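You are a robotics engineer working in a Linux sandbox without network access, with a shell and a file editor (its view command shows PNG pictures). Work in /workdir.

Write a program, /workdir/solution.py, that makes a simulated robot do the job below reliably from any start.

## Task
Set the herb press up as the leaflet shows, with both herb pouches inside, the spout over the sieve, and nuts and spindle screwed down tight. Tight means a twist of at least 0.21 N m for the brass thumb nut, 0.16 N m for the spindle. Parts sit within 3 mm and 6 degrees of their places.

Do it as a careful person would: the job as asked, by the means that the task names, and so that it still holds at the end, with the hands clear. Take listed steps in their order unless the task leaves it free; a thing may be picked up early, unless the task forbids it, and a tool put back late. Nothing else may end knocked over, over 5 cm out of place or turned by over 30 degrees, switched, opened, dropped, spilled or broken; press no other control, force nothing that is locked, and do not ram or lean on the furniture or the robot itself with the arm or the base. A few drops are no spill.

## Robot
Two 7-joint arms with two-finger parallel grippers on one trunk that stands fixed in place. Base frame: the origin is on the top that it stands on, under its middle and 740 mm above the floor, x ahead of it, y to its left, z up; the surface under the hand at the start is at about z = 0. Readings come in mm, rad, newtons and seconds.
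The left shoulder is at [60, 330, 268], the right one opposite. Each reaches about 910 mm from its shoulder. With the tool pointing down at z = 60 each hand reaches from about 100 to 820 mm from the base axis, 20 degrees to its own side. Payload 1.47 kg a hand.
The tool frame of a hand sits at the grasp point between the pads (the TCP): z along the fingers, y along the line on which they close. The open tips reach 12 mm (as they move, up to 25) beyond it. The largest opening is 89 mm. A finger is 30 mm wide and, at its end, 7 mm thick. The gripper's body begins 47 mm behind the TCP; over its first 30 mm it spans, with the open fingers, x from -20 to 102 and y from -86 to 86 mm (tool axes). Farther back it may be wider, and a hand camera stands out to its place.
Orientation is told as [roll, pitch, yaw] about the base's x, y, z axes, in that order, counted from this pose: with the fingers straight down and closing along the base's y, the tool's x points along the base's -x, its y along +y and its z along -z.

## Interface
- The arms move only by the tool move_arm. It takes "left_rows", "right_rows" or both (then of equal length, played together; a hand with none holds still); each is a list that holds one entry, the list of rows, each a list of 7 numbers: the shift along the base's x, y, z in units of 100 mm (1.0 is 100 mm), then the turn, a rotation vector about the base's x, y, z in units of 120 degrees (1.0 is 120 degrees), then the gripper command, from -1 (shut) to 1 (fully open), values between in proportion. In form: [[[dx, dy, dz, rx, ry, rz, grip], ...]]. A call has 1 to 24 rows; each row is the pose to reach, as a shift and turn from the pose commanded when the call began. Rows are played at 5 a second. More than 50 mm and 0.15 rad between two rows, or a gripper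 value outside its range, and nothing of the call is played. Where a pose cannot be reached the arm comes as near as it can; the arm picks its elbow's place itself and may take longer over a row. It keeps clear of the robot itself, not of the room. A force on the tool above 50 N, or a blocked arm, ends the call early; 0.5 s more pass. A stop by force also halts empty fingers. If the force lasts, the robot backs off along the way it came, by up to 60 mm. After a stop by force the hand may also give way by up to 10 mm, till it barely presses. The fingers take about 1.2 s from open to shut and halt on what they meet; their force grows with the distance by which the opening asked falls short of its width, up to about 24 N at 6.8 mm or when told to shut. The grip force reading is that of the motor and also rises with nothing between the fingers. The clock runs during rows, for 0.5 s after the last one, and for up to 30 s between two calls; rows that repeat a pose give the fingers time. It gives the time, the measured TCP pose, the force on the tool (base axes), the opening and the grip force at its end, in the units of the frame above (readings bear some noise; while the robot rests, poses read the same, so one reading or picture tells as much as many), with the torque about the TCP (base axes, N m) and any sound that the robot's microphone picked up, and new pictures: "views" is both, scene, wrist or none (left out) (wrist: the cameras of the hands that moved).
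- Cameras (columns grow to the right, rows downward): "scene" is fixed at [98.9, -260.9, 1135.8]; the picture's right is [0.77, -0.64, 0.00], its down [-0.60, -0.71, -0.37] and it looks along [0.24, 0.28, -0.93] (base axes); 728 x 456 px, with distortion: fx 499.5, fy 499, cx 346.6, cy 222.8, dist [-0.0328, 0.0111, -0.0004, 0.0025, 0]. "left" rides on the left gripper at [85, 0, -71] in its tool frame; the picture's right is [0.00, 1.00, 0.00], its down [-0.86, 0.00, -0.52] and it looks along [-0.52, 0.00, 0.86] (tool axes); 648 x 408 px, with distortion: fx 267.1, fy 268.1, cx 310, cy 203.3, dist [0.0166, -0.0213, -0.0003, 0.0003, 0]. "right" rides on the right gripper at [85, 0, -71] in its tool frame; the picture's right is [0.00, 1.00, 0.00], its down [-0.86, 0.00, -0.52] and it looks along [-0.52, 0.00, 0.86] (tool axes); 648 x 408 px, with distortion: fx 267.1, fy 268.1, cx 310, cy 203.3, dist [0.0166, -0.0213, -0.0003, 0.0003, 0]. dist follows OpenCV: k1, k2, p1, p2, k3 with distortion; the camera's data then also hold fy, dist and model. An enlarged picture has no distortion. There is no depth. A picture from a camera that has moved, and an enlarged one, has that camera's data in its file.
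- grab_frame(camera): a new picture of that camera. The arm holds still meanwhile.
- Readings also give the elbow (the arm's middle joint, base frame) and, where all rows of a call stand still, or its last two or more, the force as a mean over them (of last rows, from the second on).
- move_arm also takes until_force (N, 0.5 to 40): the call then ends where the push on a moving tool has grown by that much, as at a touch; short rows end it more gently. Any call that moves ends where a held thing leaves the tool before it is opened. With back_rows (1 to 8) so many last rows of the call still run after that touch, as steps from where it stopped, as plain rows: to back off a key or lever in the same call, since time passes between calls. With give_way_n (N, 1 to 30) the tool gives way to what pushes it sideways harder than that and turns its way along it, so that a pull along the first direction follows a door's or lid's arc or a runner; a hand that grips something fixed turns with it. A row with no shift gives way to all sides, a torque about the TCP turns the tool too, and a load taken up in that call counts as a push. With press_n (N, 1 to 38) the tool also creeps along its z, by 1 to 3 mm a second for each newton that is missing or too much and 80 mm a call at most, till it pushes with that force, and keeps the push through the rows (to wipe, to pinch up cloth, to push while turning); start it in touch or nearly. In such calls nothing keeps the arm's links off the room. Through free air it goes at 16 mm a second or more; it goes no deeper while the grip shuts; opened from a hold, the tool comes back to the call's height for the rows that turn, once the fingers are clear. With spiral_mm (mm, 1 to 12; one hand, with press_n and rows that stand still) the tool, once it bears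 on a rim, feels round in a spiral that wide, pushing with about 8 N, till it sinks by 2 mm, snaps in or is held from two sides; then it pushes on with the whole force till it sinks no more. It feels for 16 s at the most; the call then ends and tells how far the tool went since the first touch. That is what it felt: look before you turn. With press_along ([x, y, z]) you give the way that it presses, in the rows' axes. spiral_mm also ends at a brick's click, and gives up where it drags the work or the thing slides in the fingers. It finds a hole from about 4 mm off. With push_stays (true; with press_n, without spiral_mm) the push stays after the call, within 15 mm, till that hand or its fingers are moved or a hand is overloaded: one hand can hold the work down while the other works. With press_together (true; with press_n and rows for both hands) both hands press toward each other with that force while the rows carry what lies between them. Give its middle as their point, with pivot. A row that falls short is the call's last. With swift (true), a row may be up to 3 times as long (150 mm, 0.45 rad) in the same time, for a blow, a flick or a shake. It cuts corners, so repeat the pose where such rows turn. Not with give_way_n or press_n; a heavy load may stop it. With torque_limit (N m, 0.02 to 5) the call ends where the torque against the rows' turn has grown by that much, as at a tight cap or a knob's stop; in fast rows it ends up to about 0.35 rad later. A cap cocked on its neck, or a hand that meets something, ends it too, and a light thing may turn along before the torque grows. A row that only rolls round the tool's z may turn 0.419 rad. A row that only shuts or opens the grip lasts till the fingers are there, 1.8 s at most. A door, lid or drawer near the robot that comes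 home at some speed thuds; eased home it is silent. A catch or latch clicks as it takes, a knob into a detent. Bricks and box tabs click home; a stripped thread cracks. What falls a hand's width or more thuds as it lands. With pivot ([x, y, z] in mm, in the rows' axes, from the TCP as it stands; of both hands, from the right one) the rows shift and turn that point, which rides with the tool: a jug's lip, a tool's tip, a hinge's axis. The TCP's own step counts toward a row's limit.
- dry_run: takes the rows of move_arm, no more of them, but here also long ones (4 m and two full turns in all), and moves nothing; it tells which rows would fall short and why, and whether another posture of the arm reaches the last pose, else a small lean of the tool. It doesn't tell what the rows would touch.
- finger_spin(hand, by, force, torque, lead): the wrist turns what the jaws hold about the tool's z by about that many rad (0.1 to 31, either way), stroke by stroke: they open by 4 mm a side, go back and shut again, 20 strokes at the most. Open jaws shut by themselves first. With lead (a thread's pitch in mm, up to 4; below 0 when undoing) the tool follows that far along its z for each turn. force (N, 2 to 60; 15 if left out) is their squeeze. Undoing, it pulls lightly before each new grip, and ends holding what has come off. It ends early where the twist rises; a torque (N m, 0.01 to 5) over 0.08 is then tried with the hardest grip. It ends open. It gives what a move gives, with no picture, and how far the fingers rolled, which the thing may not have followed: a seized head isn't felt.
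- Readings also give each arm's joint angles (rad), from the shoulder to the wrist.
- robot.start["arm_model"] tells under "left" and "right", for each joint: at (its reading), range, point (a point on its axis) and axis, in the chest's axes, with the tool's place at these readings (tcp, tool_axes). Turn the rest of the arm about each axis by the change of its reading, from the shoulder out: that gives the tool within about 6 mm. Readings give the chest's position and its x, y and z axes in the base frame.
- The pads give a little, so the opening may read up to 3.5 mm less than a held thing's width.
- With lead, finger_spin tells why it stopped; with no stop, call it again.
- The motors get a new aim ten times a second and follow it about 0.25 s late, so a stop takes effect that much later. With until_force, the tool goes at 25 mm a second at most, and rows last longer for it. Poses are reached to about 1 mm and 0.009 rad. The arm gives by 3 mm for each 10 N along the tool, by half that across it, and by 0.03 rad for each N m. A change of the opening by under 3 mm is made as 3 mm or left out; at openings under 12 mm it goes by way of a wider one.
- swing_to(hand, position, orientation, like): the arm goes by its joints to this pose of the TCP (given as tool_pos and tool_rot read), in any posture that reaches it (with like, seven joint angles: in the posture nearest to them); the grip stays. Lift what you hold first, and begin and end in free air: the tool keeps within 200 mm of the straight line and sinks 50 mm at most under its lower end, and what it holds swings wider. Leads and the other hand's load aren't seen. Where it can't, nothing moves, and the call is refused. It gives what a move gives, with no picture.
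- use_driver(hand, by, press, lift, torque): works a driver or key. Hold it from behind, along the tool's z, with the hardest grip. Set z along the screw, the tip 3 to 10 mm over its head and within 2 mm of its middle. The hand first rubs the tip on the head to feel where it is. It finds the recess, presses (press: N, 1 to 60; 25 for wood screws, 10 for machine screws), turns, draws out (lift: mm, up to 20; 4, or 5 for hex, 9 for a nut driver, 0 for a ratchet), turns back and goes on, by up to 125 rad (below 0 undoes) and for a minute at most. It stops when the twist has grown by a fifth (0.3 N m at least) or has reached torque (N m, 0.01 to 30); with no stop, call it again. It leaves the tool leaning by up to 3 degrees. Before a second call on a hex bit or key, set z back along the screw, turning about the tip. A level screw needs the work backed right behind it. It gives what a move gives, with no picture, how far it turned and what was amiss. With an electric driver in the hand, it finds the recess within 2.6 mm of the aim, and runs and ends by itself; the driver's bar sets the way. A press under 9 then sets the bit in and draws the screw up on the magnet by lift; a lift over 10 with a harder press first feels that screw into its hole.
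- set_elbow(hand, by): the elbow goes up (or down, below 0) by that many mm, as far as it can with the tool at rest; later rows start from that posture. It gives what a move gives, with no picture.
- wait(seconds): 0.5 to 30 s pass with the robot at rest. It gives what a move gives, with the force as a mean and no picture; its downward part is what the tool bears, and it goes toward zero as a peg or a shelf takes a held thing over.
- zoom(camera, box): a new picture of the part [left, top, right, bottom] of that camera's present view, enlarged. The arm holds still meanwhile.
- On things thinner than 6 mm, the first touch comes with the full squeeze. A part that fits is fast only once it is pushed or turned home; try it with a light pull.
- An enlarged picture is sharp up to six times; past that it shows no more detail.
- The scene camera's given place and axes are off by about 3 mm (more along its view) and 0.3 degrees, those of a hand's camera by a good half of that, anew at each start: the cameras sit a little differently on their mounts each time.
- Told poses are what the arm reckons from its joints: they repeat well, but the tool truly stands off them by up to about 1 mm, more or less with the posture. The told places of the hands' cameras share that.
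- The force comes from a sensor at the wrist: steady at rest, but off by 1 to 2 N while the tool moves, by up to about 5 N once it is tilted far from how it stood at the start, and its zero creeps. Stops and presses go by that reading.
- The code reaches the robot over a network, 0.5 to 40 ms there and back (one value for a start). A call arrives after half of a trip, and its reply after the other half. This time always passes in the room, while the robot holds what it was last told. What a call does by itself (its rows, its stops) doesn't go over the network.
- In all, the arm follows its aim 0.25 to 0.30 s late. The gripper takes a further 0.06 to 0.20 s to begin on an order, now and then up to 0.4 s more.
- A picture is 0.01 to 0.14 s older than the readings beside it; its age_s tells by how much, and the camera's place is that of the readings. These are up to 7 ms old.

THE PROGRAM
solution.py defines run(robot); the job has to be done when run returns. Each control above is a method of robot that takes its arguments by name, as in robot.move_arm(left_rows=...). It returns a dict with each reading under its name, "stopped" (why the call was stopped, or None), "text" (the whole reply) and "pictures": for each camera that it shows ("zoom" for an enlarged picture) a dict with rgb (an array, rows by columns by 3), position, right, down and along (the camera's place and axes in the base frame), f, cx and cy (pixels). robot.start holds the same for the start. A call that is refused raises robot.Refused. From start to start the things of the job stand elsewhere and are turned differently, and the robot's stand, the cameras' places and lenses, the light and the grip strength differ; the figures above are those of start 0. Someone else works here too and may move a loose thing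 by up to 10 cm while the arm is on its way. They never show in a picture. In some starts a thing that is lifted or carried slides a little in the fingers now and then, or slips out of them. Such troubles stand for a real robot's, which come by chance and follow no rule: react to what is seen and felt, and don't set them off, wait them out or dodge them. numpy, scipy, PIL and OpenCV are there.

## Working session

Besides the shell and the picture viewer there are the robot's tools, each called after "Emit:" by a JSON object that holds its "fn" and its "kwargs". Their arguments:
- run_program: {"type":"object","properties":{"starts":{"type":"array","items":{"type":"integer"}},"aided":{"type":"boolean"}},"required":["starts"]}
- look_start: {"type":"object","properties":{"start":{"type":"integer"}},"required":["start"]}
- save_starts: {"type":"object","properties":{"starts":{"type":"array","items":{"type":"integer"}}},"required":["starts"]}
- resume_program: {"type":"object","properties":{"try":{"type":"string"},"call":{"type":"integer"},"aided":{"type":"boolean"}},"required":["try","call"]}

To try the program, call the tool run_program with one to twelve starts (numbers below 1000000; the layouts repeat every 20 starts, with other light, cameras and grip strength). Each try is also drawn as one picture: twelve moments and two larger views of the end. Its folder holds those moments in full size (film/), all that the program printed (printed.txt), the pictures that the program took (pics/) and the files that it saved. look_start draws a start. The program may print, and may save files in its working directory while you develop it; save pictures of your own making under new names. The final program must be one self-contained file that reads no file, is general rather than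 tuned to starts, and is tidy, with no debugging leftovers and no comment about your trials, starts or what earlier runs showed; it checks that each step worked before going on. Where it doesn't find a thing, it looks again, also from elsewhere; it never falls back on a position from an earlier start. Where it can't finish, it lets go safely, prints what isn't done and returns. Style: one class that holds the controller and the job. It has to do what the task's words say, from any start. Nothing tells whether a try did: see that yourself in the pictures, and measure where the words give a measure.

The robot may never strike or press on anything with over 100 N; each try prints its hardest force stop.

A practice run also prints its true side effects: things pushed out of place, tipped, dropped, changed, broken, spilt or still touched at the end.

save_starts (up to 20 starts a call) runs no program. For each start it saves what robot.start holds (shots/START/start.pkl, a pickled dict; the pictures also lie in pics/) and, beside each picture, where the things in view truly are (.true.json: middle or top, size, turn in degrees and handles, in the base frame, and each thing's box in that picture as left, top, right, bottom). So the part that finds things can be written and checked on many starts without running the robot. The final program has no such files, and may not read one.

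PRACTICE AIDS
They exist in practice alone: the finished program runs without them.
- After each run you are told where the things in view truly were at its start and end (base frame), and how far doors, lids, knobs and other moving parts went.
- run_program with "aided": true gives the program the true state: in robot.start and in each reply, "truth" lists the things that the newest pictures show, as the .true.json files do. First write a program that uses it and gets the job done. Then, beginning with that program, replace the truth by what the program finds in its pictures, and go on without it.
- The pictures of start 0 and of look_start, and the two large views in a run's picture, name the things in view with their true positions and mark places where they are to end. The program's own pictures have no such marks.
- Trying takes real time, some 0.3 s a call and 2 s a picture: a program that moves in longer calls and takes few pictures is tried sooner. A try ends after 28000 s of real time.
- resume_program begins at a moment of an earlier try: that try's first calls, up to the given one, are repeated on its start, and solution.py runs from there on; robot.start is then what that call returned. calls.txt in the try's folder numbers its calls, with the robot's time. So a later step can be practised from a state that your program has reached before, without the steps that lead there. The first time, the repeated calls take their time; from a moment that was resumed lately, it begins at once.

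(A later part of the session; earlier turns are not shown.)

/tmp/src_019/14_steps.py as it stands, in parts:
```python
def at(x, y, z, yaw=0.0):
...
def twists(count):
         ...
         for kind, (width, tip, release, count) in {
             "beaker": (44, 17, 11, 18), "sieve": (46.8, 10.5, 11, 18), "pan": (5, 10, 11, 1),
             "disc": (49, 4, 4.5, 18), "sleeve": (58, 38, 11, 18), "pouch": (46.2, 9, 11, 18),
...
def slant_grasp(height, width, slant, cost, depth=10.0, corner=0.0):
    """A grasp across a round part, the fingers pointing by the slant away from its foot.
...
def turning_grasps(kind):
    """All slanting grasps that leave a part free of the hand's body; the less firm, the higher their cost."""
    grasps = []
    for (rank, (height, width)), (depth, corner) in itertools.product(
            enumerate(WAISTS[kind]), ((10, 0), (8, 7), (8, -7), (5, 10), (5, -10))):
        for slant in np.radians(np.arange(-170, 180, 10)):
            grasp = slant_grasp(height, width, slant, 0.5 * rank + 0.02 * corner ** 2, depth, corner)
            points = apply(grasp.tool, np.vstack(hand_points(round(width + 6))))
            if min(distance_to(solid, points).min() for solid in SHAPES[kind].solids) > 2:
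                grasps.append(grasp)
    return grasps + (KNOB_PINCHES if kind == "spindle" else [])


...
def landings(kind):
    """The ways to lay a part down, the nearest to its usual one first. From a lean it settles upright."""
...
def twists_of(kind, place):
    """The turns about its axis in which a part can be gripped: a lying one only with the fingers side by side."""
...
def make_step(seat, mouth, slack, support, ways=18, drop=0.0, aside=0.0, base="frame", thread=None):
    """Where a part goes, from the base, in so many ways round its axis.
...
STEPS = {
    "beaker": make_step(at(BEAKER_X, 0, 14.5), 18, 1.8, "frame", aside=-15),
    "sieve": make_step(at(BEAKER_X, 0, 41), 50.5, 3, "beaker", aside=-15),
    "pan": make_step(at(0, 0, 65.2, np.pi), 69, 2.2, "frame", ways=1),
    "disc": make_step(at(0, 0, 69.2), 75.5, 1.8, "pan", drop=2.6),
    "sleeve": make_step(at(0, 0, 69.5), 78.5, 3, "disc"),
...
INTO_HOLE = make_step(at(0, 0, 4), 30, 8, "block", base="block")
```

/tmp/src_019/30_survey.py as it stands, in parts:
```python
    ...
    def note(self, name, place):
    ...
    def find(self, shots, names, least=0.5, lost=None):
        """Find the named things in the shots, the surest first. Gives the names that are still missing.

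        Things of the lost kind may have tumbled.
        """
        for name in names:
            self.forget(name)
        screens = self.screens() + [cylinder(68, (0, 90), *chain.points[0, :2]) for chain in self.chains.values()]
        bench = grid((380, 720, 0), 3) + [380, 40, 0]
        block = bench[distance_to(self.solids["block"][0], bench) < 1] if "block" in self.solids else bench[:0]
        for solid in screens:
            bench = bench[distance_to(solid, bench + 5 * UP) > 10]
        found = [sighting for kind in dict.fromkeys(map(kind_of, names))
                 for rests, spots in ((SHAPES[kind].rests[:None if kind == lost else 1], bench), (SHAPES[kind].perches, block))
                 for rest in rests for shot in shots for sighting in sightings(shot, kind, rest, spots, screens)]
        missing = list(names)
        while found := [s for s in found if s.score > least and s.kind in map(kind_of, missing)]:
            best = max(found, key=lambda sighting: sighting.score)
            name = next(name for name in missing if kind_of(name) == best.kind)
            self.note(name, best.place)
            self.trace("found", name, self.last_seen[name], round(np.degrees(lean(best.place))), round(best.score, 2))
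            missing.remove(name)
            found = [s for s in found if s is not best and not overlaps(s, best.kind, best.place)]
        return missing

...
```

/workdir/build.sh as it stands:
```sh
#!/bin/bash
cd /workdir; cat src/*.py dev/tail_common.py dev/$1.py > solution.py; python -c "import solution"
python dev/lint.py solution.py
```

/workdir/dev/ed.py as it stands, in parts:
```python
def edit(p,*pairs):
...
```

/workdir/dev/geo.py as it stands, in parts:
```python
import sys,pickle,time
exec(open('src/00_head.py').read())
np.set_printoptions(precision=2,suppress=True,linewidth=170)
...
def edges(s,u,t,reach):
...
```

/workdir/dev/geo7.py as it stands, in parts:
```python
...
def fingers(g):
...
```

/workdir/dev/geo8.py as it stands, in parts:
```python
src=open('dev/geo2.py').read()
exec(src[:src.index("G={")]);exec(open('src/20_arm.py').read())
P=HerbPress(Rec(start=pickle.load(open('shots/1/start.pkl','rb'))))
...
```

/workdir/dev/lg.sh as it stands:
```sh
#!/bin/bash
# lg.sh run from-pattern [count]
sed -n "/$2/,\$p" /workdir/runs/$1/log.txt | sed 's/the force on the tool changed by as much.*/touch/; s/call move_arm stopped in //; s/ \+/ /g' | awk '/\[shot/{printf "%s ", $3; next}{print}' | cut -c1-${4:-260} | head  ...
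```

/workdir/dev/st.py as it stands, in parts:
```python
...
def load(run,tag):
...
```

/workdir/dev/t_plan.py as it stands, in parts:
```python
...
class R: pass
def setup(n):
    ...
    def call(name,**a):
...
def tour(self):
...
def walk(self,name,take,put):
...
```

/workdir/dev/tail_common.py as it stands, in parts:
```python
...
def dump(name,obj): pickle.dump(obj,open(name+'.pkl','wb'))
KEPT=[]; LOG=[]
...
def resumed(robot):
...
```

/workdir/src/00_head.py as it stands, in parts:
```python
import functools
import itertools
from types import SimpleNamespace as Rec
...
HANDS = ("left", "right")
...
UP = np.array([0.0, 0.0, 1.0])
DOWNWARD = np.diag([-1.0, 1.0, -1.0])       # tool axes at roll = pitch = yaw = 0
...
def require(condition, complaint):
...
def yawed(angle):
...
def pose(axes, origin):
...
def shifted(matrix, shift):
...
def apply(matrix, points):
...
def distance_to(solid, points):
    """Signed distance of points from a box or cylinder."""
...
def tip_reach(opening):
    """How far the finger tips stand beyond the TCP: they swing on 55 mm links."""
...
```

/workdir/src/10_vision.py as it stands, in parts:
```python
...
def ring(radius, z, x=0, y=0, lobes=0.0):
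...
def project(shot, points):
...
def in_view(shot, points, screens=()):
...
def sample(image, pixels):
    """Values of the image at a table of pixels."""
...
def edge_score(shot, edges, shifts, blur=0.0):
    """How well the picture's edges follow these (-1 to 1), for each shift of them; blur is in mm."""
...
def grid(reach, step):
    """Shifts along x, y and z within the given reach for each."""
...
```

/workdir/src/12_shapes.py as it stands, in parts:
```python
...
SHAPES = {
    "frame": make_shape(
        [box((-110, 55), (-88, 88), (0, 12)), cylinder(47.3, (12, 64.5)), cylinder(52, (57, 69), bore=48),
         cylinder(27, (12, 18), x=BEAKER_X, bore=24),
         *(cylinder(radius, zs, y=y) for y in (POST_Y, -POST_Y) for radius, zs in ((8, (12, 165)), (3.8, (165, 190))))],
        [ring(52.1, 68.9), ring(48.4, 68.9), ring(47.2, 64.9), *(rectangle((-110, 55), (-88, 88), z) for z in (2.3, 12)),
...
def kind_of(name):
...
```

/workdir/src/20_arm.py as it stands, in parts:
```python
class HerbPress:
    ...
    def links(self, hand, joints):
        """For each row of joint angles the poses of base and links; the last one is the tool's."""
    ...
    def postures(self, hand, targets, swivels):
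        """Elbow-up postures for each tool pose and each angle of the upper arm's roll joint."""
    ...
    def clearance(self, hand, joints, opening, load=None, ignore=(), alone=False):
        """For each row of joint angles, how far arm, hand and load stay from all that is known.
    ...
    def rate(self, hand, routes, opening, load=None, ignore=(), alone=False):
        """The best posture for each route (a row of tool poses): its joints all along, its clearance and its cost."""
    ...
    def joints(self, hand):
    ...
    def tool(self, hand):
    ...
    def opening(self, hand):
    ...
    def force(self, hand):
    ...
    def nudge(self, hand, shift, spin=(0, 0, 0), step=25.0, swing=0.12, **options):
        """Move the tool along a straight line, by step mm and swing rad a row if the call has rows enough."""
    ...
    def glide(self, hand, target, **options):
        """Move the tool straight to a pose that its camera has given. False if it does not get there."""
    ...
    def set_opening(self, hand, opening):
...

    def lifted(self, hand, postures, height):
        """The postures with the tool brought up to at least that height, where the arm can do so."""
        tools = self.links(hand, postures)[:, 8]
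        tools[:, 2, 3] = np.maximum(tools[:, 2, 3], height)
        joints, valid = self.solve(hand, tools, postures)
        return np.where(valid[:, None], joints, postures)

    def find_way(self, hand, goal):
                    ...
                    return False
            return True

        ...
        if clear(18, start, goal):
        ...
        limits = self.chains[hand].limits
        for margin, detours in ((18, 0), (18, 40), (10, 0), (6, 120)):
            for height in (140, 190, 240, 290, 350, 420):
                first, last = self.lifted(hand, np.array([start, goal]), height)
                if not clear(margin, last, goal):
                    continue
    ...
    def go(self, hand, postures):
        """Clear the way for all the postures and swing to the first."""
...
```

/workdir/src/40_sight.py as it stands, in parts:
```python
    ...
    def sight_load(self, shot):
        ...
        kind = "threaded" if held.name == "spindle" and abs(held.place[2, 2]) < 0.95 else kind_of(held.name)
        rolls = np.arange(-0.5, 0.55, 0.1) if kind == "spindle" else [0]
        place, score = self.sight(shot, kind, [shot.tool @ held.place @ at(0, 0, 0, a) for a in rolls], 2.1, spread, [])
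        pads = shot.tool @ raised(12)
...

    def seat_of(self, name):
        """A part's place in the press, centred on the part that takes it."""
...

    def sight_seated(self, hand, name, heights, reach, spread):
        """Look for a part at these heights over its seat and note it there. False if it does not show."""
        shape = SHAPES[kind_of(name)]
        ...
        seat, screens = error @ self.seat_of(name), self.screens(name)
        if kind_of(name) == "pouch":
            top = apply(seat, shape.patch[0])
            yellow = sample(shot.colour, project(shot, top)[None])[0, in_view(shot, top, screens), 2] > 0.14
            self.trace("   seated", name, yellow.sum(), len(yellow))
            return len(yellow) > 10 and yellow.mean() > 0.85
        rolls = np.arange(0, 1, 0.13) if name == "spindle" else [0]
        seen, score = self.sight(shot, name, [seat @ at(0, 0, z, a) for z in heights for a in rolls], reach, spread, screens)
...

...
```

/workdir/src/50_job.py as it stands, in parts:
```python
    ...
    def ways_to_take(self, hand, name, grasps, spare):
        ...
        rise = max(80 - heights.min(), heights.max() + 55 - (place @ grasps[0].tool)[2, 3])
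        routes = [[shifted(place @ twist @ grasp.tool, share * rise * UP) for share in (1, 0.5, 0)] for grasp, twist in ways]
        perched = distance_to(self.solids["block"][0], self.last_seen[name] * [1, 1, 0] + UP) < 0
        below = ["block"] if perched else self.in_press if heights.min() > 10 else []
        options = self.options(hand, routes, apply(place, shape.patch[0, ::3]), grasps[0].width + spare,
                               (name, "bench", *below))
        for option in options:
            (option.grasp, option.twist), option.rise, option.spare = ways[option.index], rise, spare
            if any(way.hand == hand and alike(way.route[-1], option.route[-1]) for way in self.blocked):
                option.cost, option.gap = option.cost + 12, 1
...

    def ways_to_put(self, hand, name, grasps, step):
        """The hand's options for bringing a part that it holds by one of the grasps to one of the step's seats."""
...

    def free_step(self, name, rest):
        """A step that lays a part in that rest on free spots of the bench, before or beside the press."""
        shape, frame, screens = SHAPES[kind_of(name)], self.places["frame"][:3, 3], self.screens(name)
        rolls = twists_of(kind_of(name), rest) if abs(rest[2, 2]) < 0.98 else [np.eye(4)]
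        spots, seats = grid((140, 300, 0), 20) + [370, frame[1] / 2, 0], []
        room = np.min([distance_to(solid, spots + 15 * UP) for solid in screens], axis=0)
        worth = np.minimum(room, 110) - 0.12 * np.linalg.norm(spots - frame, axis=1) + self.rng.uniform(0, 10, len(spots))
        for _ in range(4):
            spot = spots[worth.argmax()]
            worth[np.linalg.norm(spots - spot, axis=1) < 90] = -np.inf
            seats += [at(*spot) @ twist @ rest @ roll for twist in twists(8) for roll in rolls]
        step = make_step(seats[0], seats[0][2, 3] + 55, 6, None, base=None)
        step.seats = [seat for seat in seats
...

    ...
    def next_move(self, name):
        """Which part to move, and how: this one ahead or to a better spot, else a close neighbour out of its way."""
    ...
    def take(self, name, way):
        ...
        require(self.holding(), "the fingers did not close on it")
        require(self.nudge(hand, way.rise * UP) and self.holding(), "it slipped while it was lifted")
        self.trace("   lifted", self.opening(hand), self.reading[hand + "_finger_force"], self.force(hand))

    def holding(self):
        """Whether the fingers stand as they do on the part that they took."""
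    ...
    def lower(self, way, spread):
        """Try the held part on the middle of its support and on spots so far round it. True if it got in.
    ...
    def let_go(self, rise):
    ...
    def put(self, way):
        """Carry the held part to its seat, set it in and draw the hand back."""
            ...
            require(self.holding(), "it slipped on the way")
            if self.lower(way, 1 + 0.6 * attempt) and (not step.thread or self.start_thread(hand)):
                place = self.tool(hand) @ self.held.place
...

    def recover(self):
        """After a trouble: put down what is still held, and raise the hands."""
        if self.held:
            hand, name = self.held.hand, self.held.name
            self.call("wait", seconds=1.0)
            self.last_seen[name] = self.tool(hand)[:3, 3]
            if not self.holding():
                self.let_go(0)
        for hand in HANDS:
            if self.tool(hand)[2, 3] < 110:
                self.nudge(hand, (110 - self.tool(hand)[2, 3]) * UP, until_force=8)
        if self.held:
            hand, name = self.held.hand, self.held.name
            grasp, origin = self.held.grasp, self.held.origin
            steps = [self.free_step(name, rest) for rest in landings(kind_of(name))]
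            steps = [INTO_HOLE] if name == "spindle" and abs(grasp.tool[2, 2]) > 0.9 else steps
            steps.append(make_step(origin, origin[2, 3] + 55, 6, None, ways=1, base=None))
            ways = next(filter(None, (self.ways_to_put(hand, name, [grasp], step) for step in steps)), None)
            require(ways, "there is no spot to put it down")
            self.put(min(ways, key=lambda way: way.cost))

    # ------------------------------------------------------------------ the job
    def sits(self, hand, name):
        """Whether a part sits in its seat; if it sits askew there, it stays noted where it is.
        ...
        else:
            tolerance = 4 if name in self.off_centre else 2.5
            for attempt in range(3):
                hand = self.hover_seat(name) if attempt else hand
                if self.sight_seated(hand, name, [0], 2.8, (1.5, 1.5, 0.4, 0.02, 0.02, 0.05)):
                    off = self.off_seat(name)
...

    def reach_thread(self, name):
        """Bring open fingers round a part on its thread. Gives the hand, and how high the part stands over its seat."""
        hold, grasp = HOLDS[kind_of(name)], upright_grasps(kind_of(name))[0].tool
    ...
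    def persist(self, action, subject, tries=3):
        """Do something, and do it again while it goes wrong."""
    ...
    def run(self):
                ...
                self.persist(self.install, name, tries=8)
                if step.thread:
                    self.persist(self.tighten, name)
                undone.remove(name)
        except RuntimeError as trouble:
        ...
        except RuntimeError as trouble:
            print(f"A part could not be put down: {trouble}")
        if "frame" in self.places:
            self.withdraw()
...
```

```bash
cd /workdir; bash dev/lg.sh 020_start35 "STEP spindle" 70 200 | cut -c1-200
```

```text
852 STEP spindle
852 take spindle right 24 37 None [ 0.12 -0.43 0. 2.81 0.05 0.72 -0.75] [ 0.53 0.23 0. 2.09 -0. 0.82 -0.25]
75 860 seen [ 328.51 -324.81 23.03] [1.02 1.22 3.66] 1.572 0.65
76 867 seen [ 328.2 -324.5 21.87] [-0.31 0.31 -1.16] 1.557 0.68
871 grip 11.5 28.0 [-0.2 0.4 0. ]
872 lifted 11.5 28.3 [-0.1 0.2 -1. ]
77 880 alternative 0.22 0.32 [ 0.19 -1.37 -24.51]
880 load [-1.29 -1.19 24.78] [-0.24 17.47 -0.74] 0.32
880 ERROR spindle it does not show in the fingers
78 882 alternative 0.25 0.33 [ 7.15 7.17 -20.59]
882 load [-0.38 -2.35 0.45] [ 0.1 0.19 -0.31] 0.25
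882 ERROR spindle it does not show in the fingers
79 885 alternative 0.22 0.33 [ -0.16 -0.8 -24.27]
885 load [-3.91 0.23 24.12] [ 0.27 16.83 -0.16] 0.33
885 ERROR spindle it does not show in the fingers
80 890 alternative 0.19 0.31 [ 0.19 4.82 -23.85]
890 load [ 4.48 -1.48 24.11] [-0.11 17.32 -0.37] 0.31
890 ERROR spindle it does not show in the fingers
81 895 alternative 0.25 0.32 [ 4.65 3.82 -23.48]
895 load [-0.13 -1.76 -0.68] [ 0.33 -0.31 -0.92] 0.25
895 ERROR spindle it does not show in the fingers
82 900 alternative 0.24 0.34 [ 6.8 7.41 -15.14]
900 load [ 0.07 -2.56 -0.16] [ 0.6 -0.04 -0.26] 0.24
900 ERROR spindle it does not show in the fingers
83 904 alternative 0.22 0.32 [ 2.02 2. -25.12]
904 load [ 0.17 -2.88 0.72] [0.15 0.05 0.37] 0.22
904 ERROR spindle it does not show in the fingers
84 908 alternative 0.22 0.33 [ 1.74 1.38 -24.38]
908 load [ 2.21 -3.03 24.22] [ 0.43 16.18 0.46] 0.33
908 ERROR spindle it does not show in the fingers
85 913 alternative 0.2 0.3 [ 6.87 7.45 -14.32]
913 load [ 0.4 -2.91 -0.91] [ 0.23 -0.68 0.21] 0.2
```

```bash
cd /workdir; rm -rf /tmp/src_021; cp -r src /tmp/src_021; cat > /tmp/e1.py <<'EOF'
exec(open('/workdir/dev/ed.py').read())
edit('src/14_steps.py',
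('"pan": (5, 10, 11, 1)','"pan": (5, 11.2, 11, 1)'),
('''            grasp = slant_grasp(height, width, slant, 0.5 * rank + 0.02 * corner ** 2, depth, corner)
''','''            top_heavy = kind == "spindle" and rank > 0
            grasp = slant_grasp(height, width, slant, 0.5 * rank + 0.02 * corner ** 2 + 7 * top_heavy, depth, corner)
'''))
edit('src/30_survey.py',('distance_to(solid, bench + 5 * UP) > 10]','distance_to(solid, bench + 5 * UP) > 7]'))
edit('src/40_sight.py',
('''rolls = np.arange(-0.5, 0.55, 0.1) if kind == "spindle" else [0]
        place, score''','''rolls = np.arange(-0.5, 0.55, 0.1) if held.name == "spindle" else [0]
        place, score'''),
('''    def sight_seated(self, hand, name, heights, reach, spread):
''','''    def sight_pouch(self, shot, name, seat):
        """Note a pouch where the plain top within its rim shows in the sleeve. False if none lies that high."""
        rim, inner, top = (edges[:, in_view(shot, edges[0], self.screens(name))] for edges in
                           (apply(seat, ring(radius, z)) for radius, z in ((22.2, 18), (20, 18), (18, 20))))
        if min(len(edges[0]) for edges in (rim, inner, top)) < 10 or \\
                (sample(shot.colour, project(shot, top[:1]))[0, :, 2] > 0.14).mean() < 0.85:
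            return False
        shifts = grid((3.6, 3.6, 0), 0.3)
        shifts = shifts[np.linalg.norm(shifts, axis=1) < 3.6]
        rough = sample(shot.areas[1], project(shot, inner[0] + shifts[:, None])).mean(1)
        self.note(name, shifted(self.seat_of(name), shifts[(edge_score(shot, rim, shifts, 0.2) - 1.5 * rough).argmax()]))
        self.trace("   seated", name, (self.places[name] - self.places["frame"])[:2, 3])
        return True

    def sight_seated(self, hand, name, heights, reach, spread):
'''),
('''            top = apply(seat, shape.patch[0])
            yellow = sample(shot.colour, project(shot, top)[None])[0, in_view(shot, top, screens), 2] > 0.14
            self.trace("   seated", name, yellow.sum(), len(yellow))
            return len(yellow) > 10 and yellow.mean() > 0.85
''','''            return self.sight_pouch(shot, name, seat)
'''))
edit('src/50_job.py',
('''        routes = [[shifted(place @ twist @ grasp.tool, share * rise * UP) for share in (1, 0.5, 0)] for grasp, twist in ways]
        perched = distance_to(self.solids["block"][0], self.last_seen[name] * [1, 1, 0] + UP) < 0
''','''        perched = distance_to(self.solids["block"][0], self.last_seen[name] * [1, 1, 0] + UP) < 0
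        leave = [(48 - heights.min()) * UP, np.array([-45, 0, rise])] if perched else [rise * UP]     # away from the leaflet
        routes = [[shifted(place @ twist @ grasp.tool, lift) for lift in (*leave[1:], rise * UP, rise / 2 * UP, 0)]
                  for grasp, twist in ways]
'''),
('''            (option.grasp, option.twist), option.rise, option.spare = ways[option.index], rise, spare
''','''            (option.grasp, option.twist), option.rise, option.leave, option.spare = ways[option.index], rise, leave, spare
'''),
('''    def free_step(self, name, rest):
        """A step that lays a part in that rest on free spots of the bench, before or beside the press."""
        shape, frame, screens = SHAPES[kind_of(name)], self.places["frame"][:3, 3], self.screens(name)
        rolls = twists_of(kind_of(name), rest) if abs(rest[2, 2]) < 0.98 else [np.eye(4)]
        spots, seats = grid((140, 300, 0), 20) + [370, frame[1] / 2, 0], []
        room = np.min([distance_to(solid, spots + 15 * UP) for solid in screens], axis=0)
        worth = np.minimum(room, 110) - 0.12 * np.linalg.norm(spots - frame, axis=1) + self.rng.uniform(0, 10, len(spots))
        for _ in range(4):
            spot = spots[worth.argmax()]
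            worth[np.linalg.norm(spots - spot, axis=1) < 90] = -np.inf
            seats += [at(*spot) @ twist @ rest @ roll for twist in twists(8) for roll in rolls]
''','''    def free_spots(self, name):
        """Four spots on the bench, before or beside the press, that have room for a part."""
        frame = self.places["frame"][:3, 3]
        spots = grid((140, 300, 0), 20) + [370, frame[1] / 2, 0]
        room = np.min([distance_to(solid, spots + 15 * UP) for solid in self.screens(name)], axis=0)
        worth = np.minimum(room, 110) - 0.12 * np.linalg.norm(spots - frame, axis=1) + self.rng.uniform(0, 10, len(spots))
        for _ in range(4):
            spot = spots[worth.argmax()]
            worth[np.linalg.norm(spots - spot, axis=1) < 90] = -np.inf
            yield spot

    def free_step(self, name, rest):
        """A step that lays a part in that rest on a free spot."""
        shape, screens = SHAPES[kind_of(name)], self.screens(name)
        rolls = twists_of(kind_of(name), rest) if abs(rest[2, 2]) < 0.98 else [np.eye(4)]
        seats = [at(*spot) @ twist @ rest @ roll for spot in self.free_spots(name) for twist in twists(8) for roll in rolls]
'''),
('''        require(self.nudge(hand, way.rise * UP) and self.holding(), "it slipped while it was lifted")
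''','''        for shift in np.diff(way.leave, axis=0, prepend=0):
            require(self.nudge(hand, shift) and self.holding(), "it slipped while it was lifted")
'''),
('self.lower(way, 1 + 0.6 * attempt)','self.lower(way, 1 + attempt)'),
('''    def recover(self):
''','''    def put_aside(self):
        """Put the held part on a free spot, or the upright spindle in the block's hole, else back where it came from."""
        hand, name, grasp, origin = self.held.hand, self.held.name, self.held.grasp, self.held.origin
        steps = [self.free_step(name, rest) for rest in landings(kind_of(name))]
        steps = [INTO_HOLE] if name == "spindle" and abs(grasp.tool[2, 2]) > 0.9 else steps
        steps.append(make_step(origin, origin[2, 3] + 55, 6, None, ways=1, base=None))
        ways = next(filter(None, (self.ways_to_put(hand, name, [grasp], step) for step in steps)), None)
        require(ways, "there is no spot to put it down")
        self.put(min(ways, key=lambda way: way.cost))

    def shed(self):
        """Lower the held part, however it hangs, onto a free spot till it touches, and let go of it there."""
        hand, name = self.held.hand, self.held.name
        routes = [[pose(yawed(a) @ self.tool(hand)[:3, :3], spot + z * UP) for z in (135, 60)]
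                  for spot in self.free_spots(name) for a in np.arange(0, 6.2, 0.8)]
        ways = self.rate(hand, routes, self.opening(hand), alone=True)
        require(ways, "there is no spot to put it down")
        self.go(hand, ways[0].joints)
        for _ in range(2):
            if not self.nudge(hand, -62 * UP, step=2.5, until_force=3):
                break
        self.last_seen[name] = self.tool(hand)[:3, 3]
        self.let_go(70)

    def recover(self):
'''),
('''        if self.held:
            hand, name = self.held.hand, self.held.name
            self.call("wait", seconds=1.0)
            self.last_seen[name] = self.tool(hand)[:3, 3]
            if not self.holding():
                self.let_go(0)
        for hand in HANDS:
            if self.tool(hand)[2, 3] < 110:
                self.nudge(hand, (110 - self.tool(hand)[2, 3]) * UP, until_force=8)
        if self.held:
            hand, name = self.held.hand, self.held.name
            grasp, origin = self.held.grasp, self.held.origin
            steps = [self.free_step(name, rest) for rest in landings(kind_of(name))]
            steps = [INTO_HOLE] if name == "spindle" and abs(grasp.tool[2, 2]) > 0.9 else steps
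            steps.append(make_step(origin, origin[2, 3] + 55, 6, None, ways=1, base=None))
            ways = next(filter(None, (self.ways_to_put(hand, name, [grasp], step) for step in steps)), None)
            require(ways, "there is no spot to put it down")
            self.put(min(ways, key=lambda way: way.cost))
''','''        for put_down in (self.put_aside, self.shed):
            if self.held:
                self.call("wait", seconds=1.0)
                self.last_seen[self.held.name] = self.tool(self.held.hand)[:3, 3]
                if not self.holding():
                    self.let_go(0)
            for hand in HANDS:
                if self.tool(hand)[2, 3] < 110:
                    self.nudge(hand, (110 - self.tool(hand)[2, 3]) * UP, until_force=8)
            try:
                return self.held and put_down()
            except RuntimeError as trouble:
                print(f"While a part was put down: {trouble}")
                self.trace("ERROR put down", trouble)
        raise RuntimeError("a part could not be put down")
'''),
('''            tolerance = 4 if name in self.off_centre else 2.5
''','''            tolerance = np.inf if kind_of(name) == "pouch" else 4 if name in self.off_centre else 2.5
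'''),
('''    def reach_thread(self, name):
''','''    def centre(self, name):
        """Slide a pouch that lies aside in the sleeve to the middle, with a light touch of the shut fingers."""
        for _ in range(2):
            off = (self.places[name] - self.places["frame"])[:3, 3] * [1, 1, 0]
            over = self.places[name][:3, 3] - off / 2 + (25 + tip_reach(0)) * UP
            routes = [[pose(yawed(a) @ DOWNWARD, over * [1, 1, 0] + z * UP) for z in (205, over[2])] for a in np.arange(0, 6.2, 0.4)]
            ways = [way for hand in HANDS for way in self.rate(hand, routes, 0, ignore=self.in_press, alone=True)]
            if np.linalg.norm(off) < 1.4 or not ways:
                return
            way = min(ways, key=lambda way: way.cost)
            self.go(way.hand, way.joints)
            self.set_opening(way.hand, 0)
            self.glide(way.hand, way.route[0])
            if self.glide(way.hand, way.route[1], until_force=3) and not self.nudge(way.hand, -9 * UP, step=1, until_force=2):
                self.nudge(way.hand, -off, step=0.6, press_n=2)
                self.trace("   slid", -off, self.tool(way.hand)[:3, 3] - over, self.force(way.hand))
            self.nudge(way.hand, (205 - self.tool(way.hand)[2, 3]) * UP)
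            self.set_opening(way.hand, 60)
            self.sits(way.hand, name)

    def reach_thread(self, name):
'''),
('''                if step.thread:
                    self.persist(self.tighten, name)
''','''                if kind_of(name) == "pouch":
                    self.persist(self.centre, name)
                if step.thread:
                    self.persist(self.tighten, name)
'''),
('''            print(f"A part could not be put down: {trouble}")
''','''            print(f"The hands are not free: {trouble}")
'''))
EOF
python /tmp/e1.py; cat > dev/t_pouch.py <<'EOF'
def run(robot):
    self=resumed(robot); name=self.in_press[-1]; F=self.places['frame']
    hand=min(HANDS,key=lambda h:np.linalg.norm((self.tool(h)-F)[:2,3]))
    def tr(): return [(t['name'][-6:],t['centre']) for t in self.call('grab_frame',camera=hand).get('truth',[]) if 'pouch' in t['name'] or 'sleeve' in t['name']]
    print(tr(),F[:2,3])
    print(self.sits(hand,name))
    self.centre(name)
    print(tr()); print('\n'.join(LOG)); dump('kept',KEPT)
EOF
./build.sh t_pouch
```

```text
NO ATTRIBUTE probe
```

```bash
cd /workdir; cat > /tmp/e1.py <<'EOF'
exec(open('/workdir/dev/ed.py').read())
edit('src/00_head.py',('import functools\n','import contextlib\nimport functools\n'))
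edit('src/40_sight.py',('def sight_seated(self, hand, name, heights, reach, spread):','def sight_seated(self, hand, name, heights=(0,), reach=2.8, spread=(1.5, 1.5, 0.4, 0.02, 0.02, 0.05)):'))
edit('src/50_job.py',
('self.sight_seated(hand, name, [0], 2.8, (1.5, 1.5, 0.4, 0.02, 0.02, 0.05))','self.sight_seated(hand, name)'),
('            self.sits(way.hand, name)\n','            self.sight_seated(way.hand, name)\n'),
('''                    self.persist(self.centre, name)
''','''                    with contextlib.suppress(RuntimeError):     # it is inside in any case
                        self.persist(self.centre, name)
'''))
EOF
python /tmp/e1.py; ./build.sh t_pouch
```

```text
NO ATTRIBUTE probe
```

Emit:
{"fn": "resume_program", "kwargs": {"try": "020_start37", "call": 247, "aided": true}}

```text
start 37: the program ran to its end; ended at 374 s after 12 calls; force stops 0; side effects: none; picture: runs/022_start37/film.png
truly, at the start (base frame, mm): white beaker middle [377.0, 293.0, 18.0], turned 54.0 degrees; red sieve middle [117.0, 209.0, 11.0], turned 119.0 degrees; drip pan middle [354.0, 120.0, 12.0], turned -25.0 degrees; drain disc middle [510.0, 158.0, 5.0], turned -36.0 degrees; perforated sleeve middle [476.0, 48.0, 31.0], turned 67.0 degrees; herb pouch middle [461.0, -135.0, 10.0], turned -41.0 degrees; herb pouch middle [182.0, -32.0, 10.0], turned -30.0 degrees; white plunger middle [177.0, -414.0, 18.0], turned 22.0 degrees; green crossbar middle [315.0, -382.0, 8.0], turned 96.0 degrees; brass thumb nut middle [436.0, -295.0, 38.0], turned 90.0 degrees; brass thumb nut middle [436.0, -345.0, 38.0], turned 81.0 degrees; spindle middle [420.0, -446.0, 23.0], turned 36.0 degrees; press frame middle [319.0, -110.0, 95.0], turned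 -90.0 degrees; press leaflet middle [593.0, -417.0, 133.0], turned -89.0 degrees
truly, at the end (base frame, mm): white beaker middle [267.0, -110.0, 33.0], turned -68.0 degrees; red sieve middle [267.0, -109.0, 52.0], turned 40.0 degrees; drip pan middle [330.0, -110.0, 78.0], turned -91.0 degrees; perforated sleeve middle [346.0, -110.0, 101.0], turned 46.0 degrees; herb pouch middle [344.0, -111.0, 109.0], turned 1.0 degrees; herb pouch middle [349.0, -111.0, 89.0], turned 5.0 degrees; white plunger middle [177.0, -414.0, 18.0], turned 22.0 degrees; green crossbar middle [315.0, -382.0, 8.0], turned 96.0 degrees; brass thumb nut middle [436.0, -295.0, 38.0], turned 90.0 degrees; brass thumb nut middle [436.0, -345.0, 38.0], turned 81.0 degrees; spindle middle [420.0, -446.0, 23.0], turned 36.0 degrees; press frame middle [319.0, -110.0, 95.0], turned -90.0 degrees; press leaflet middle [593.0, -417.0, 133.0], turned -89.0 degrees
resumed /workdir/runs/020_start37/state_plunger.pkl
[('sleeve', [346.0, -110.0, 101.0]), (' pouch', [343.0, -111.0, 109.0]), (' pouch', [348.0, -111.0, 89.0])] [ 345.85 -110.1 ]
True
[('sleeve', [346.0, -110.0, 101.0]), (' pouch', [344.0, -111.0, 109.0]), (' pouch', [349.0, -111.0, 89.0])]
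361   [shot 0 ]
361    frame [-0.17  0.06 -0.33] 0.8
361    seated pouch 2 [-1.7  0.2]
368   call move_arm stopped in row 8 (right hand): the force on the tool changed by as much as was asked; the commanded pose now lies on the row's line, as far along as the tool go
371    slid [ 1.7 -0.2 -0. ] [ 1.38  0.04 -4.86] [-1.3  0.1  2.5]
374   [shot 1 ]
374    frame [ 0.15 -0.02  0.3 ] 0.78
374    seated pouch 2 [-0.8 -0.1]
```

```bash
cd /workdir; cat > /tmp/e1.py <<'EOF'
exec(open('/workdir/dev/ed.py').read())
s=open('/workdir/src/50_job.py').read()
a=s.index('    def centre(self, name):'); b=s.index('    def reach_thread(self, name):')
s=s[:a]+'''    def centre(self, name):
        """Slide pouches that lie aside in the sleeve to the middle, with a light touch of shut fingers on the upper one."""
        stack = [part for part in self.in_press if kind_of(part) == "pouch"]
        for _ in range(2):
            off = np.mean([(self.places[part] - self.places["frame"])[:3, 3] * [1, 1, 0] for part in stack], axis=0)
            if np.linalg.norm(off) * len(stack) < 1.4:
                return
            over = self.places[name][:3, 3] - off / 2 + (25 + tip_reach(0)) * UP
            routes = [[pose(yawed(a) @ DOWNWARD, (*over[:2], z)) for z in (205, over[2])] for a in np.arange(0, 6.2, 0.4)]
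            ways = [way for hand in HANDS for way in self.rate(hand, routes, 0, ignore=self.in_press, alone=True)]
            require(ways, "no arm reaches into the sleeve")
            way = min(ways, key=lambda way: way.cost)
            hand = way.hand
            self.go(hand, way.joints)
            self.set_opening(hand, 0)
            self.glide(hand, way.route[0])
            if self.glide(hand, way.route[1], until_force=3) and not self.nudge(hand, -9 * UP, step=1, until_force=2):
                self.nudge(hand, -off, step=0.6, press_n=2)
                self.trace("   slid", -off, self.tool(hand)[:3, 3] - over, self.force(hand))
                for part in stack:
                    self.note(part, shifted(self.places[part], -off))
            self.nudge(hand, (way.route[0] - self.tool(hand))[2, 3] * UP)
            self.set_opening(hand, 60)
            self.sight_seated(hand, name)

'''+s[b:]
open('/workdir/src/50_job.py','w').write(s)
EOF
python /tmp/e1.py; ./build.sh t_job; cat dev/t_plan.py | head -80
```

```text
# offline: is there a plan for every part in every layout?
import sys,pickle,time; sys.path.insert(0,'/workdir'); sys.path.insert(0,'/workdir/dev')
from solution import *
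from data import truth
class R: pass
def setup(n):
    r=R(); r.start=pickle.load(open(f'/workdir/shots/{n}/start.pkl','rb')); self=HerbPress(r); cnt={}
    self.trace=lambda *a:None
    for t in truth(n):
        k=t['kind']; c=t['c']; name=k
        if k in('pouch','nut'): cnt[k]=cnt.get(k,0)+1; name=f'{k} {cnt[k]}'
        if k=='spindle':
            if t['tilt']<20: P=at(c[0],c[1],4)
            else:
                a=SPY(t); P=at(c[0]-35*np.cos(a),c[1]-35*np.sin(a),0,a)@SHAPES["spindle"].rests[0]
        elif k=='crossbar': P=at(c[0],c[1],0,t['yaw']+np.pi/2)
        elif k=='leaflet': P=at(c[0]-96,c[1],0,t['yaw']+np.pi/2)
        else: P=at(c[0],c[1],30 if k=='nut' else 0,t['yaw'])
        self.note(name,P)
    F=self.places['frame']; self.solids['room']=placed(F,ROOM); self.note('block',F@at(89.5,-290,0))
    if 'leaflet' not in self.places: self.note('leaflet',F@at(145,-270,0))
    # a robot that only swings
    def call(name,**a):
        assert name=='swing_to'; h=a['hand']; self.reading=dict(self.reading); self.reading[h+'_joint angles']=a['like']; self.reading[h+'_tool_pos']=a['position']; self.reading[h+'_tool_rot']=a['orientation']; self.swings+=1
        return {'stopped':None}
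    self.call=call; self.swings=0; self.carry=lambda h,j:None
    return self
SPY=lambda t:t['yaw']+np.pi/2
def tour(self):
    out=[]; S=self.solids; F=self.places['frame']; self.snap=lambda *a:1
    self.solids={'mast':S['mast'],'room':[box((-2000, 2000), (480, 1200), (0, 2000))]}
    if not self.overview('right',-230,False): out.append('!!view0')
    self.solids.update(room=S['room'],frame=S['frame'])
    for i,(h,y,near) in enumerate((('right',-230,True),('left',F[1,3]+270,False),('left',F[1,3]+270,True))):
        if not self.overview(h,y,near): out.append(f'!!view{i+1}')
    self.solids.update(leaflet=S['leaflet'],block=S['block'])
    for hand in HANDS:
        routes = [[F @ pose(yawed(a) @ DOWNWARD, (-15, 0, 250))] for a in np.arange(0, 6.2, 0.8)]
        joints=self.rate(hand, routes, self.opening(hand), alone=True)[0].joints[0].copy()
        for roll in np.array([2.1, 0, -2.1]) * np.copysign(1, self.joints(hand)[6]):
            joints[6] = roll
            try: self.go(hand, joints[None])
            except RuntimeError as e: out.append(f'!!calib {e}')
    self.solids=S; return out
def walk(self,name,take,put):
    h=take.hand; self.go(h,np.vstack([take.joints,put.joints])); self.reading=dict(self.reading); self.reading[h+'_grip_width']=take.grasp.width
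    self.forget(name); self.load[h]=placed(np.linalg.inv(take.grasp.tool),SHAPES[kind_of(name)].solids)
    try: self.travel(h,put.joints[0])
    finally:
        self.load[h]=None; self.note(name,self.places.get(put.step.base,np.eye(4))@put.seat)
        self.reading[h+'_grip_width']=take.grasp.width+11
        j=self.solve(h,shifted(put.route[-1],(min(put.step.depth,15)+45)*UP)[None],put.joints[-1:])[0][0]; self.reading[h+'_joint angles']=j
if __name__=='__main__':
  for n in map(int,sys.argv[1:]):
    self=setup(n); out=[]; t0=time.time()
    out+=tour(self)
    for name in STEPS:
        if name not in self.places: out.append(name+' ?'); continue
        for _ in range(4):
            was=self.last_seen[name][:2].round()
            try: part,t,p=self.next_move(name)
            except RuntimeError: out.append(f'{name} NONE {was}'); break
            txt=f'{t.hand[0]}{t.gap:.0f}/{p.gap:.0f}'
            if p.step.base is None: out.append(f'[MOVE {part} for {name} {was} {txt} tilt {np.pi-lean(t.route[0]):.2f} w{t.grasp.width:.0f}+{t.spare} to {p.seat[:2,3].round()}]')
            elif p.step is INTO_HOLE: out.append(f'STAND {txt} {np.pi-lean(t.route[0]):.1f}')
            elif t.gap<15: out.append(f'{name} {txt}')
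            try: walk(self,part,t,p)
            except RuntimeError as e: out.append(f'!!{name}: {e}'); self.note(part,self.places.get(p.step.base,np.eye(4))@p.seat)
            if p.step is STEPS[name]: break
        self.note(name,self.places['frame']@STEPS[name].seat); self.in_press.append(name)
    print(n,round(time.time()-t0),'s',self.swings,'swings',' '.join(out),flush=True)
```

```bash
cd /workdir; cat dev/both.sh; time bash dev/both.sh t_plan.py "0 1 2 3 4 5 6 7 8 9" "10 11 12 13 14 15 16 17 18 19" | cut -c1-400
```

```text
#!/bin/bash
# both.sh script "args a" "args b"
cd /workdir; export OMP_NUM_THREADS=1 OPENBLAS_NUM_THREADS=1
timeout 560 python dev/$1 $2 > /tmp/a.txt 2>&1 &
timeout 560 python dev/$1 $3 > /tmp/b.txt 2>&1; wait; cat /tmp/a.txt /tmp/b.txt
0 23 s 135 swings [MOVE beaker for beaker [112. 159.] r22/45 tilt 0.50 w44+16 to [230. 110.]] [MOVE sieve for sieve [225. 249.] r35/38 tilt 0.50 w47+16 to [250. 150.]] [MOVE plunger for plunger [  89. -164.] l22/48 tilt 0.50 w22+16 to [510. 130.]] [MOVE spindle for spindle [471. -46.] l20/49 tilt 0.35 w11+16 to [549. 150.]] STAND l37/35 0.8
1 23 s 120 swings [MOVE beaker for beaker [159. 146.] r34/23 tilt 0.30 w44+16 to [430. 200.]] [MOVE plunger for plunger [ 155. -201.] r34/39 tilt 0.50 w22+16 to [510. 100.]] [MOVE spindle for spindle [ 276. -116.] l26/60 tilt 0.00 w50+16 to [510. 219.]] STAND l41/27 0.6
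2 17 s 113 swings [MOVE disc for disc [119. 213.] l28/31 tilt 0.50 w49+16 to [310. 170.]] [MOVE spindle for spindle [ 464. -476.] r25/39 tilt 0.17 w50+16 to [429. 150.]] STAND l23/35 0.8 !!spindle: the left arm finds no clear way
3 24 s 102 swings [MOVE pan for pan [121. 536.] l55/47 tilt 0.15 w5+16 to [230.  80.]] [MOVE plunger for plunger [206. 373.] l48/48 tilt 0.50 w22+16 to [370. 420.]] STAND l15/36 0.4
4 11 s 108 swings [MOVE pouch 2 for pouch 2 [179. 209.] l30/36 tilt 0.50 w46+16 to [390. 150.]] STAND r42/27 0.6
5 13 s 112 swings pan r12/7 [MOVE pouch 2 for pouch 2 [196. 306.] l36/36 tilt 0.50 w46+16 to [410. 250.]] [MOVE crossbar for crossbar [ 256. -296.] l27/36 tilt 0.30 w28+16 to [ 270. -270.]] STAND r35/27 0.6
6 13 s 110 swings [MOVE disc for disc [114. 172.] l31/31 tilt 0.50 w49+16 to [270. 170.]] STAND l23/35 0.8
7 15 s 125 swings [MOVE sieve for sieve [238. 287.] l32/29 tilt 0.50 w47+16 to [290. 250.]] [MOVE plunger for plunger [ 177. -324.] r22/22 tilt 0.70 w22+16 to [290. 170.]] STAND l37/35 0.8
8 17 s 140 swings [MOVE sieve for sieve [125. 175.] r22/25 tilt 0.50 w47+16 to [250.  45.]] [MOVE disc for disc [268. 304.] r29/43 tilt 0.30 w49+16 to [330. 245.]] STAND r21/24 0.8
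9 22 s 121 swings [MOVE beaker for beaker [123.  49.] l29/60 tilt 0.30 w44+16 to [470. 295.]] [MOVE disc for disc [ 93. 155.] l23/31 tilt 0.50 w49+16 to [350. 275.]] [MOVE plunger for plunger [101. -36.] l11/59 tilt 0.30 w22+16 to [310. 195.]] [MOVE crossbar for crossbar [ 233. -240.] l19/45 tilt 0.30 w28+16 to [450. 175.]] STAND r9/26 0.6
10 26 s 126 swings [MOVE sieve for sieve [123. 201.] l38/37 tilt 0.50 w47+16 to [430. 295.]] [MOVE disc for disc [275. 359.] l49/47 tilt 0.30 w49+16 to [270. 195.]] [MOVE plunger for plunger [ 207. -234.] r48/34 tilt 0.50 w22+16 to [ 250. -225.]] [MOVE crossbar for crossbar [142.  21.] r15/28 tilt 0.70 w28+16 to [370. 215.]] [MOVE spindle for spindle [ 264. -354.] r52/50 tilt 0.35 w50+16 to [ 366.
11 20 s 132 swings [MOVE sieve for sieve [115.  -1.] l14/38 tilt 0.50 w47+16 to [470. 105.]] [MOVE disc for disc [234. 235.] r24/40 tilt 0.30 w49+16 to [250. 185.]] pouch 1 r14/35 [MOVE plunger for plunger [ 129. -216.] r28/48 tilt 0.50 w22+16 to [250. 125.]] [MOVE crossbar for crossbar [ 232. -315.] r35/35 tilt 0.70 w28+16 to [310. 105.]] STAND r11/27 0.6
12 11 s 106 swings beaker l11/13 [MOVE disc for disc [123. 148.] r20/33 tilt 0.30 w49+16 to [310. 150.]] nut 2 r13/17
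13 20 s 124 swings [MOVE sieve for sieve [ 77. 153.] l24/31 tilt 0.50 w47+16 to [490.  80.]] [MOVE disc for disc [186. 443.] l31/31 tilt 0.50 w49+16 to [310. 240.]] [MOVE plunger for plunger [165. 165.] l51/57 tilt 0.30 w22+16 to [370. 240.]] STAND r17/32 0.8
14 12 s 99 swings [MOVE beaker for beaker [255. 230.] r25/29 tilt 0.15 w44+16 to [470. 110.]] STAND r13/24 0.8
15 22 s 135 swings [MOVE disc for disc [248. 286.] r21/38 tilt 0.30 w49+16 to [410. 245.]] [MOVE plunger for plunger [ 172. -178.] r36/50 tilt 0.30 w22+16 to [310. 105.]] [MOVE crossbar for crossbar [ 233. -422.] r31/29 tilt 0.50 w28+16 to [390.  85.]] nut 1 r12/17 [MOVE spindle for spindle [ 382. -267.] r15/77 tilt 0.00 w15+16 to [566.  61.]] STAND r17/27 0.6
16 14 s 118 swings [MOVE sieve for sieve [201. 214.] l34/38 tilt 0.50 w47+16 to [230. 150.]] plunger l15/35 [MOVE spindle for spindle [ 475. -408.] r13/61 tilt 0.30 w15+16 to [330. 249.]] STAND r35/31 0.4
17 16 s 128 swings [MOVE sieve for sieve [117. 209.] l24/25 tilt 0.70 w47+16 to [230.  85.]] [MOVE plunger for plunger [ 177. -414.] r39/48 tilt 0.50 w22+16 to [350. 105.]] [MOVE spindle for spindle [ 441. -474.] r16/60 tilt 0.00 w50+16 to [411.  45.]] STAND r48/32 0.4
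18 11 s 104 swings [MOVE disc for disc [117. -14.] l18/31 tilt 0.50 w49+16 to [390. 150.]] nut 1 r14/17 STAND r12/32 0.8
19 15 s 120 swings sieve r13/18 pouch 2 ? [MOVE plunger for plunger [ 186. -323.] r34/48 tilt 0.50 w22+16 to [230. 105.]] [MOVE crossbar for crossbar [ 351. -390.] r11/47 tilt 0.15 w28+16 to [510. -15.]] [MOVE spindle for spindle [ 396. -436.] r6/60 tilt 0.00 w50+16 to [331. 105.]] STAND r37/24 0.8
real	2m59.052s
user	5m34.788s
sys	0m8.208s
```

```bash
cd /workdir; cat > /tmp/tp2.py <<'EOF'
import sys; sys.path.insert(0,'/workdir/dev')
import t_plan
from t_plan import *
self=setup(2); tour(self)
for name in STEPS:
    for _ in range(4):
        part,t,p=self.next_move(name)
        try: walk(self,part,t,p)
        except RuntimeError as e:
            import traceback; print(traceback.format_exc()[-600:]); print(name,p.step.base,t.hand,t.gap,p.gap,t.joints[0],p.joints[0],t.route[0][:3,3],p.route[0][:3,3],self.joints('left'),self.joints('right'))
            self.note(part,self.places.get(p.step.base,np.eye(4))@p.seat)
        if p.step is STEPS[name]: break
    self.note(name,self.places['frame']@STEPS[name].seat); self.in_press.append(name)
EOF
python /tmp/tp2.py
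```

```text
Traceback (most recent call last):
  File "/tmp/tp2.py", line 8, in <module>
    try: walk(self,part,t,p)
         ~~~~^^^^^^^^^^^^^^^
  File "/workdir/dev/t_plan.py", line 48, in walk
    try: self.travel(h,put.joints[0])
         ~~~~~~~~~~~^^^^^^^^^^^^^^^^^
  File "/workdir/solution.py", line 1003, in travel
    for waypoint in self.find_way(hand, goal):
                    ~~~~~~~~~~~~~^^^^^^^^^^^^
  File "/workdir/solution.py", line 987, in find_way
    raise RuntimeError(f"the {hand} arm finds no clear way")
RuntimeError: the left arm finds no clear way

spindle block left 23.27739924736545 35.310510413907025 [ 0.7  -0.45  0.    2.97 -1.61  0.46  2.16] [ 1.11  0.94  0.    1.13 -0.93  0.67 -1.74] [341.21 150.   114.85] [ 477.49 -346.9   141.79] [ 1.13  0.92 -0.03  1.13 -0.88  0.66 -1.77] [ 0.13 -0.07 -0.98  1.88  0.    1.33 -2.26]
```

```bash
cd /workdir; cat > /tmp/tp2.py <<'EOF'
import sys; sys.path.insert(0,'/workdir/dev')
import t_plan
from t_plan import *
self=setup(2); tour(self)
_fw=self.find_way
def fw(hand,goal):
    try: return _fw(hand,goal)
    except RuntimeError:
        s=self.joints(hand); o=self.opening(hand); L=self.load[hand]
        print('ends',self.clearance(hand,np.array([s,goal]),o,L), self.places['frame'][:2,3])
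        for h in (0,190,240,290,350,420):
            f,l=self.lifted(hand,np.array([s,goal]),h)
            print(h,self.links(hand,np.array([f,l]))[:,8,2,3])
            for a,b in ((s,f),(f,l),(l,goal)):
                J=np.linspace(a,b,14); print('   ',self.clearance(hand,J,o,L).round(),self.clearance(hand,J,o,L,alone=True).min().round())
        raise
self.find_way=fw
for name in STEPS:
    for _ in range(4):
        part,t,p=self.next_move(name)
        try: walk(self,part,t,p)
        except RuntimeError as e:
            self.note(part,self.places.get(p.step.base,np.eye(4))@p.seat)
        if p.step is STEPS[name]: break
    self.note(name,self.places['frame']@STEPS[name].seat); self.in_press.append(name)
EOF
python /tmp/tp2.py
```

```text
ends [23.28 26.  ] [396.5 -60. ]
0 [114.85 141.79]
    [23. 23. 23. 23. 23. 23. 23. 23. 23. 23. 23. 23. 23. 23.] 23.0
    [23. 44.  8. -7. -6. -7. -4. -4. -2.  5. 29. 53. 40. 26.] -7.0
    [26. 26. 26. 26. 26. 26. 26. 26. 26. 26. 26. 26. 26. 26.] 26.0
190 [190.02 190.  ]
    [ 23.  19.  14.   9.   5.  -0.  -5.  -9. -14. -19. -23. -28. -33. -37.] -37.0
    [-37. -16.   9.  24.  34.  56.  65.  61.  56.  53.  64.  82.  99.  74.] -37.0
    [74. 71. 67. 63. 60. 56. 52. 48. 45. 41. 37. 34. 30. 26.] 26.0
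240 [240.01 240.  ]
    [ 23.  17.  10.   4.  -3.  -9. -16. -22. -29. -35. -42. -48. -55. -61.] -61.0
    [-61. -39. -14.  14.  44.  77. 110. 112. 111. 110. 109. 117. 131. 120.] -61.0
    [120. 116. 109. 102.  95.  87.  80.  72.  64.  57.  49.  41.  34.  26.] 26.0
290 [290. 290.]
    [ 23.  16.   9.   1.  -6. -14. -21. -29. -36. -44. -51. -59. -66. -73.] -73.0
    [-73. -51. -25.   4.  35.  69. 104. 139. 159. 161. 146. 133. 124. 121.] -73.0
    [121. 125. 129. 125. 119. 113. 108.  96.  85.  73.  61.  50.  38.  26.] 26.0
350 [350.01 350.  ]
    [ 23.  16.   8.   1.  -7. -15. -23. -30. -38. -46. -54. -62. -69. -77.] -77.0
    [-77. -53. -26.   5.  38.  73. 110. 144. 162. 167. 146. 129. 115. 106.] -77.0
    [106. 109. 113. 117. 123. 126. 118. 110. 103.  94.  77.  60.  43.  26.] 26.0
420 [420.   141.79]
    [ 23.  16.   9.   2.  -5. -12. -20. -27. -35. -42. -50. -57. -65. -72.] -72.0
    [-72. -46. -16.  17.  52.  88. 125. 152. 140. 114.  97.  95.  79.  26.] -72.0
    [26. 26. 26. 26. 26. 26. 26. 26. 26. 26. 26. 26. 26. 26.] 26.0
```

```bash
cd /workdir; cat > /tmp/e1.py <<'EOF'
exec(open('/workdir/dev/ed.py').read())
edit('src/20_arm.py',
('''    def lifted(self, hand, postures, height):
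        """The postures with the tool brought up to at least that height, where the arm can do so."""
        tools = self.links(hand, postures)[:, 8]
        tools[:, 2, 3] = np.maximum(tools[:, 2, 3], height)
''','''    def lifted(self, hand, postures, height, unfold=0.0):
        """The postures with the tool brought up to at least that height, where the arm can do so.

        A folded arm also reaches out, by that share of the rise.
        """
        tools = self.links(hand, postures)[:, 8]
        outward = (tools[:, :3, 3] - self.chains[hand].points[0]) * [1, 1, 0]
        outward *= unfold * (postures[:, 3:4] > 2.5) / np.linalg.norm(outward, axis=1, keepdims=True)
        tools[:, :3, 3] += np.maximum(0, height - tools[:, 2, 3:]) * (UP + outward)
'''),
('''        for margin, detours in ((18, 0), (18, 40), (10, 0), (6, 120)):
            for height in (140, 190, 240, 290, 350, 420):
                first, last = self.lifted(hand, np.array([start, goal]), height)
''','''        for margin, detours in ((18, 0), (18, 40), (10, 0), (6, 120)):
            for unfold, height in itertools.product((0, 1.2), (140, 190, 240, 290, 350, 420)):
                first, last = self.lifted(hand, np.array([start, goal]), height, unfold)
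'''))
EOF
python /tmp/e1.py; ./build.sh t_job; python /tmp/tp2.py;  time bash dev/both.sh t_plan.py "0 1 2 3 4 5 6 7 8 9" "10 11 12 13 14 15 16 17 18 19" | grep -o '^[0-9]* [0-9]* s [0-9]* swings\|!!.*\|NONE.*' | tr '\n' ';'
```

```text
0 21 s 130 swings;1 23 s 127 swings;2 14 s 123 swings;3 23 s 104 swings;4 11 s 106 swings;5 13 s 111 swings;6 12 s 114 swings;7 13 s 128 swings;8 18 s 121 swings;9 22 s 128 swings;10 25 s 123 swings;11 19 s 146 swings;12 10 s 110 swings;13 18 s 121 swings;14 11 s 99 swings;15 21 s 140 swings;16 13 s 114 swings;17 15 s 123 swings;18 12 s 103 swings;19 15 s 118 swings;
real	2m49.914s
user	5m20.006s
sys	0m7.871s
```

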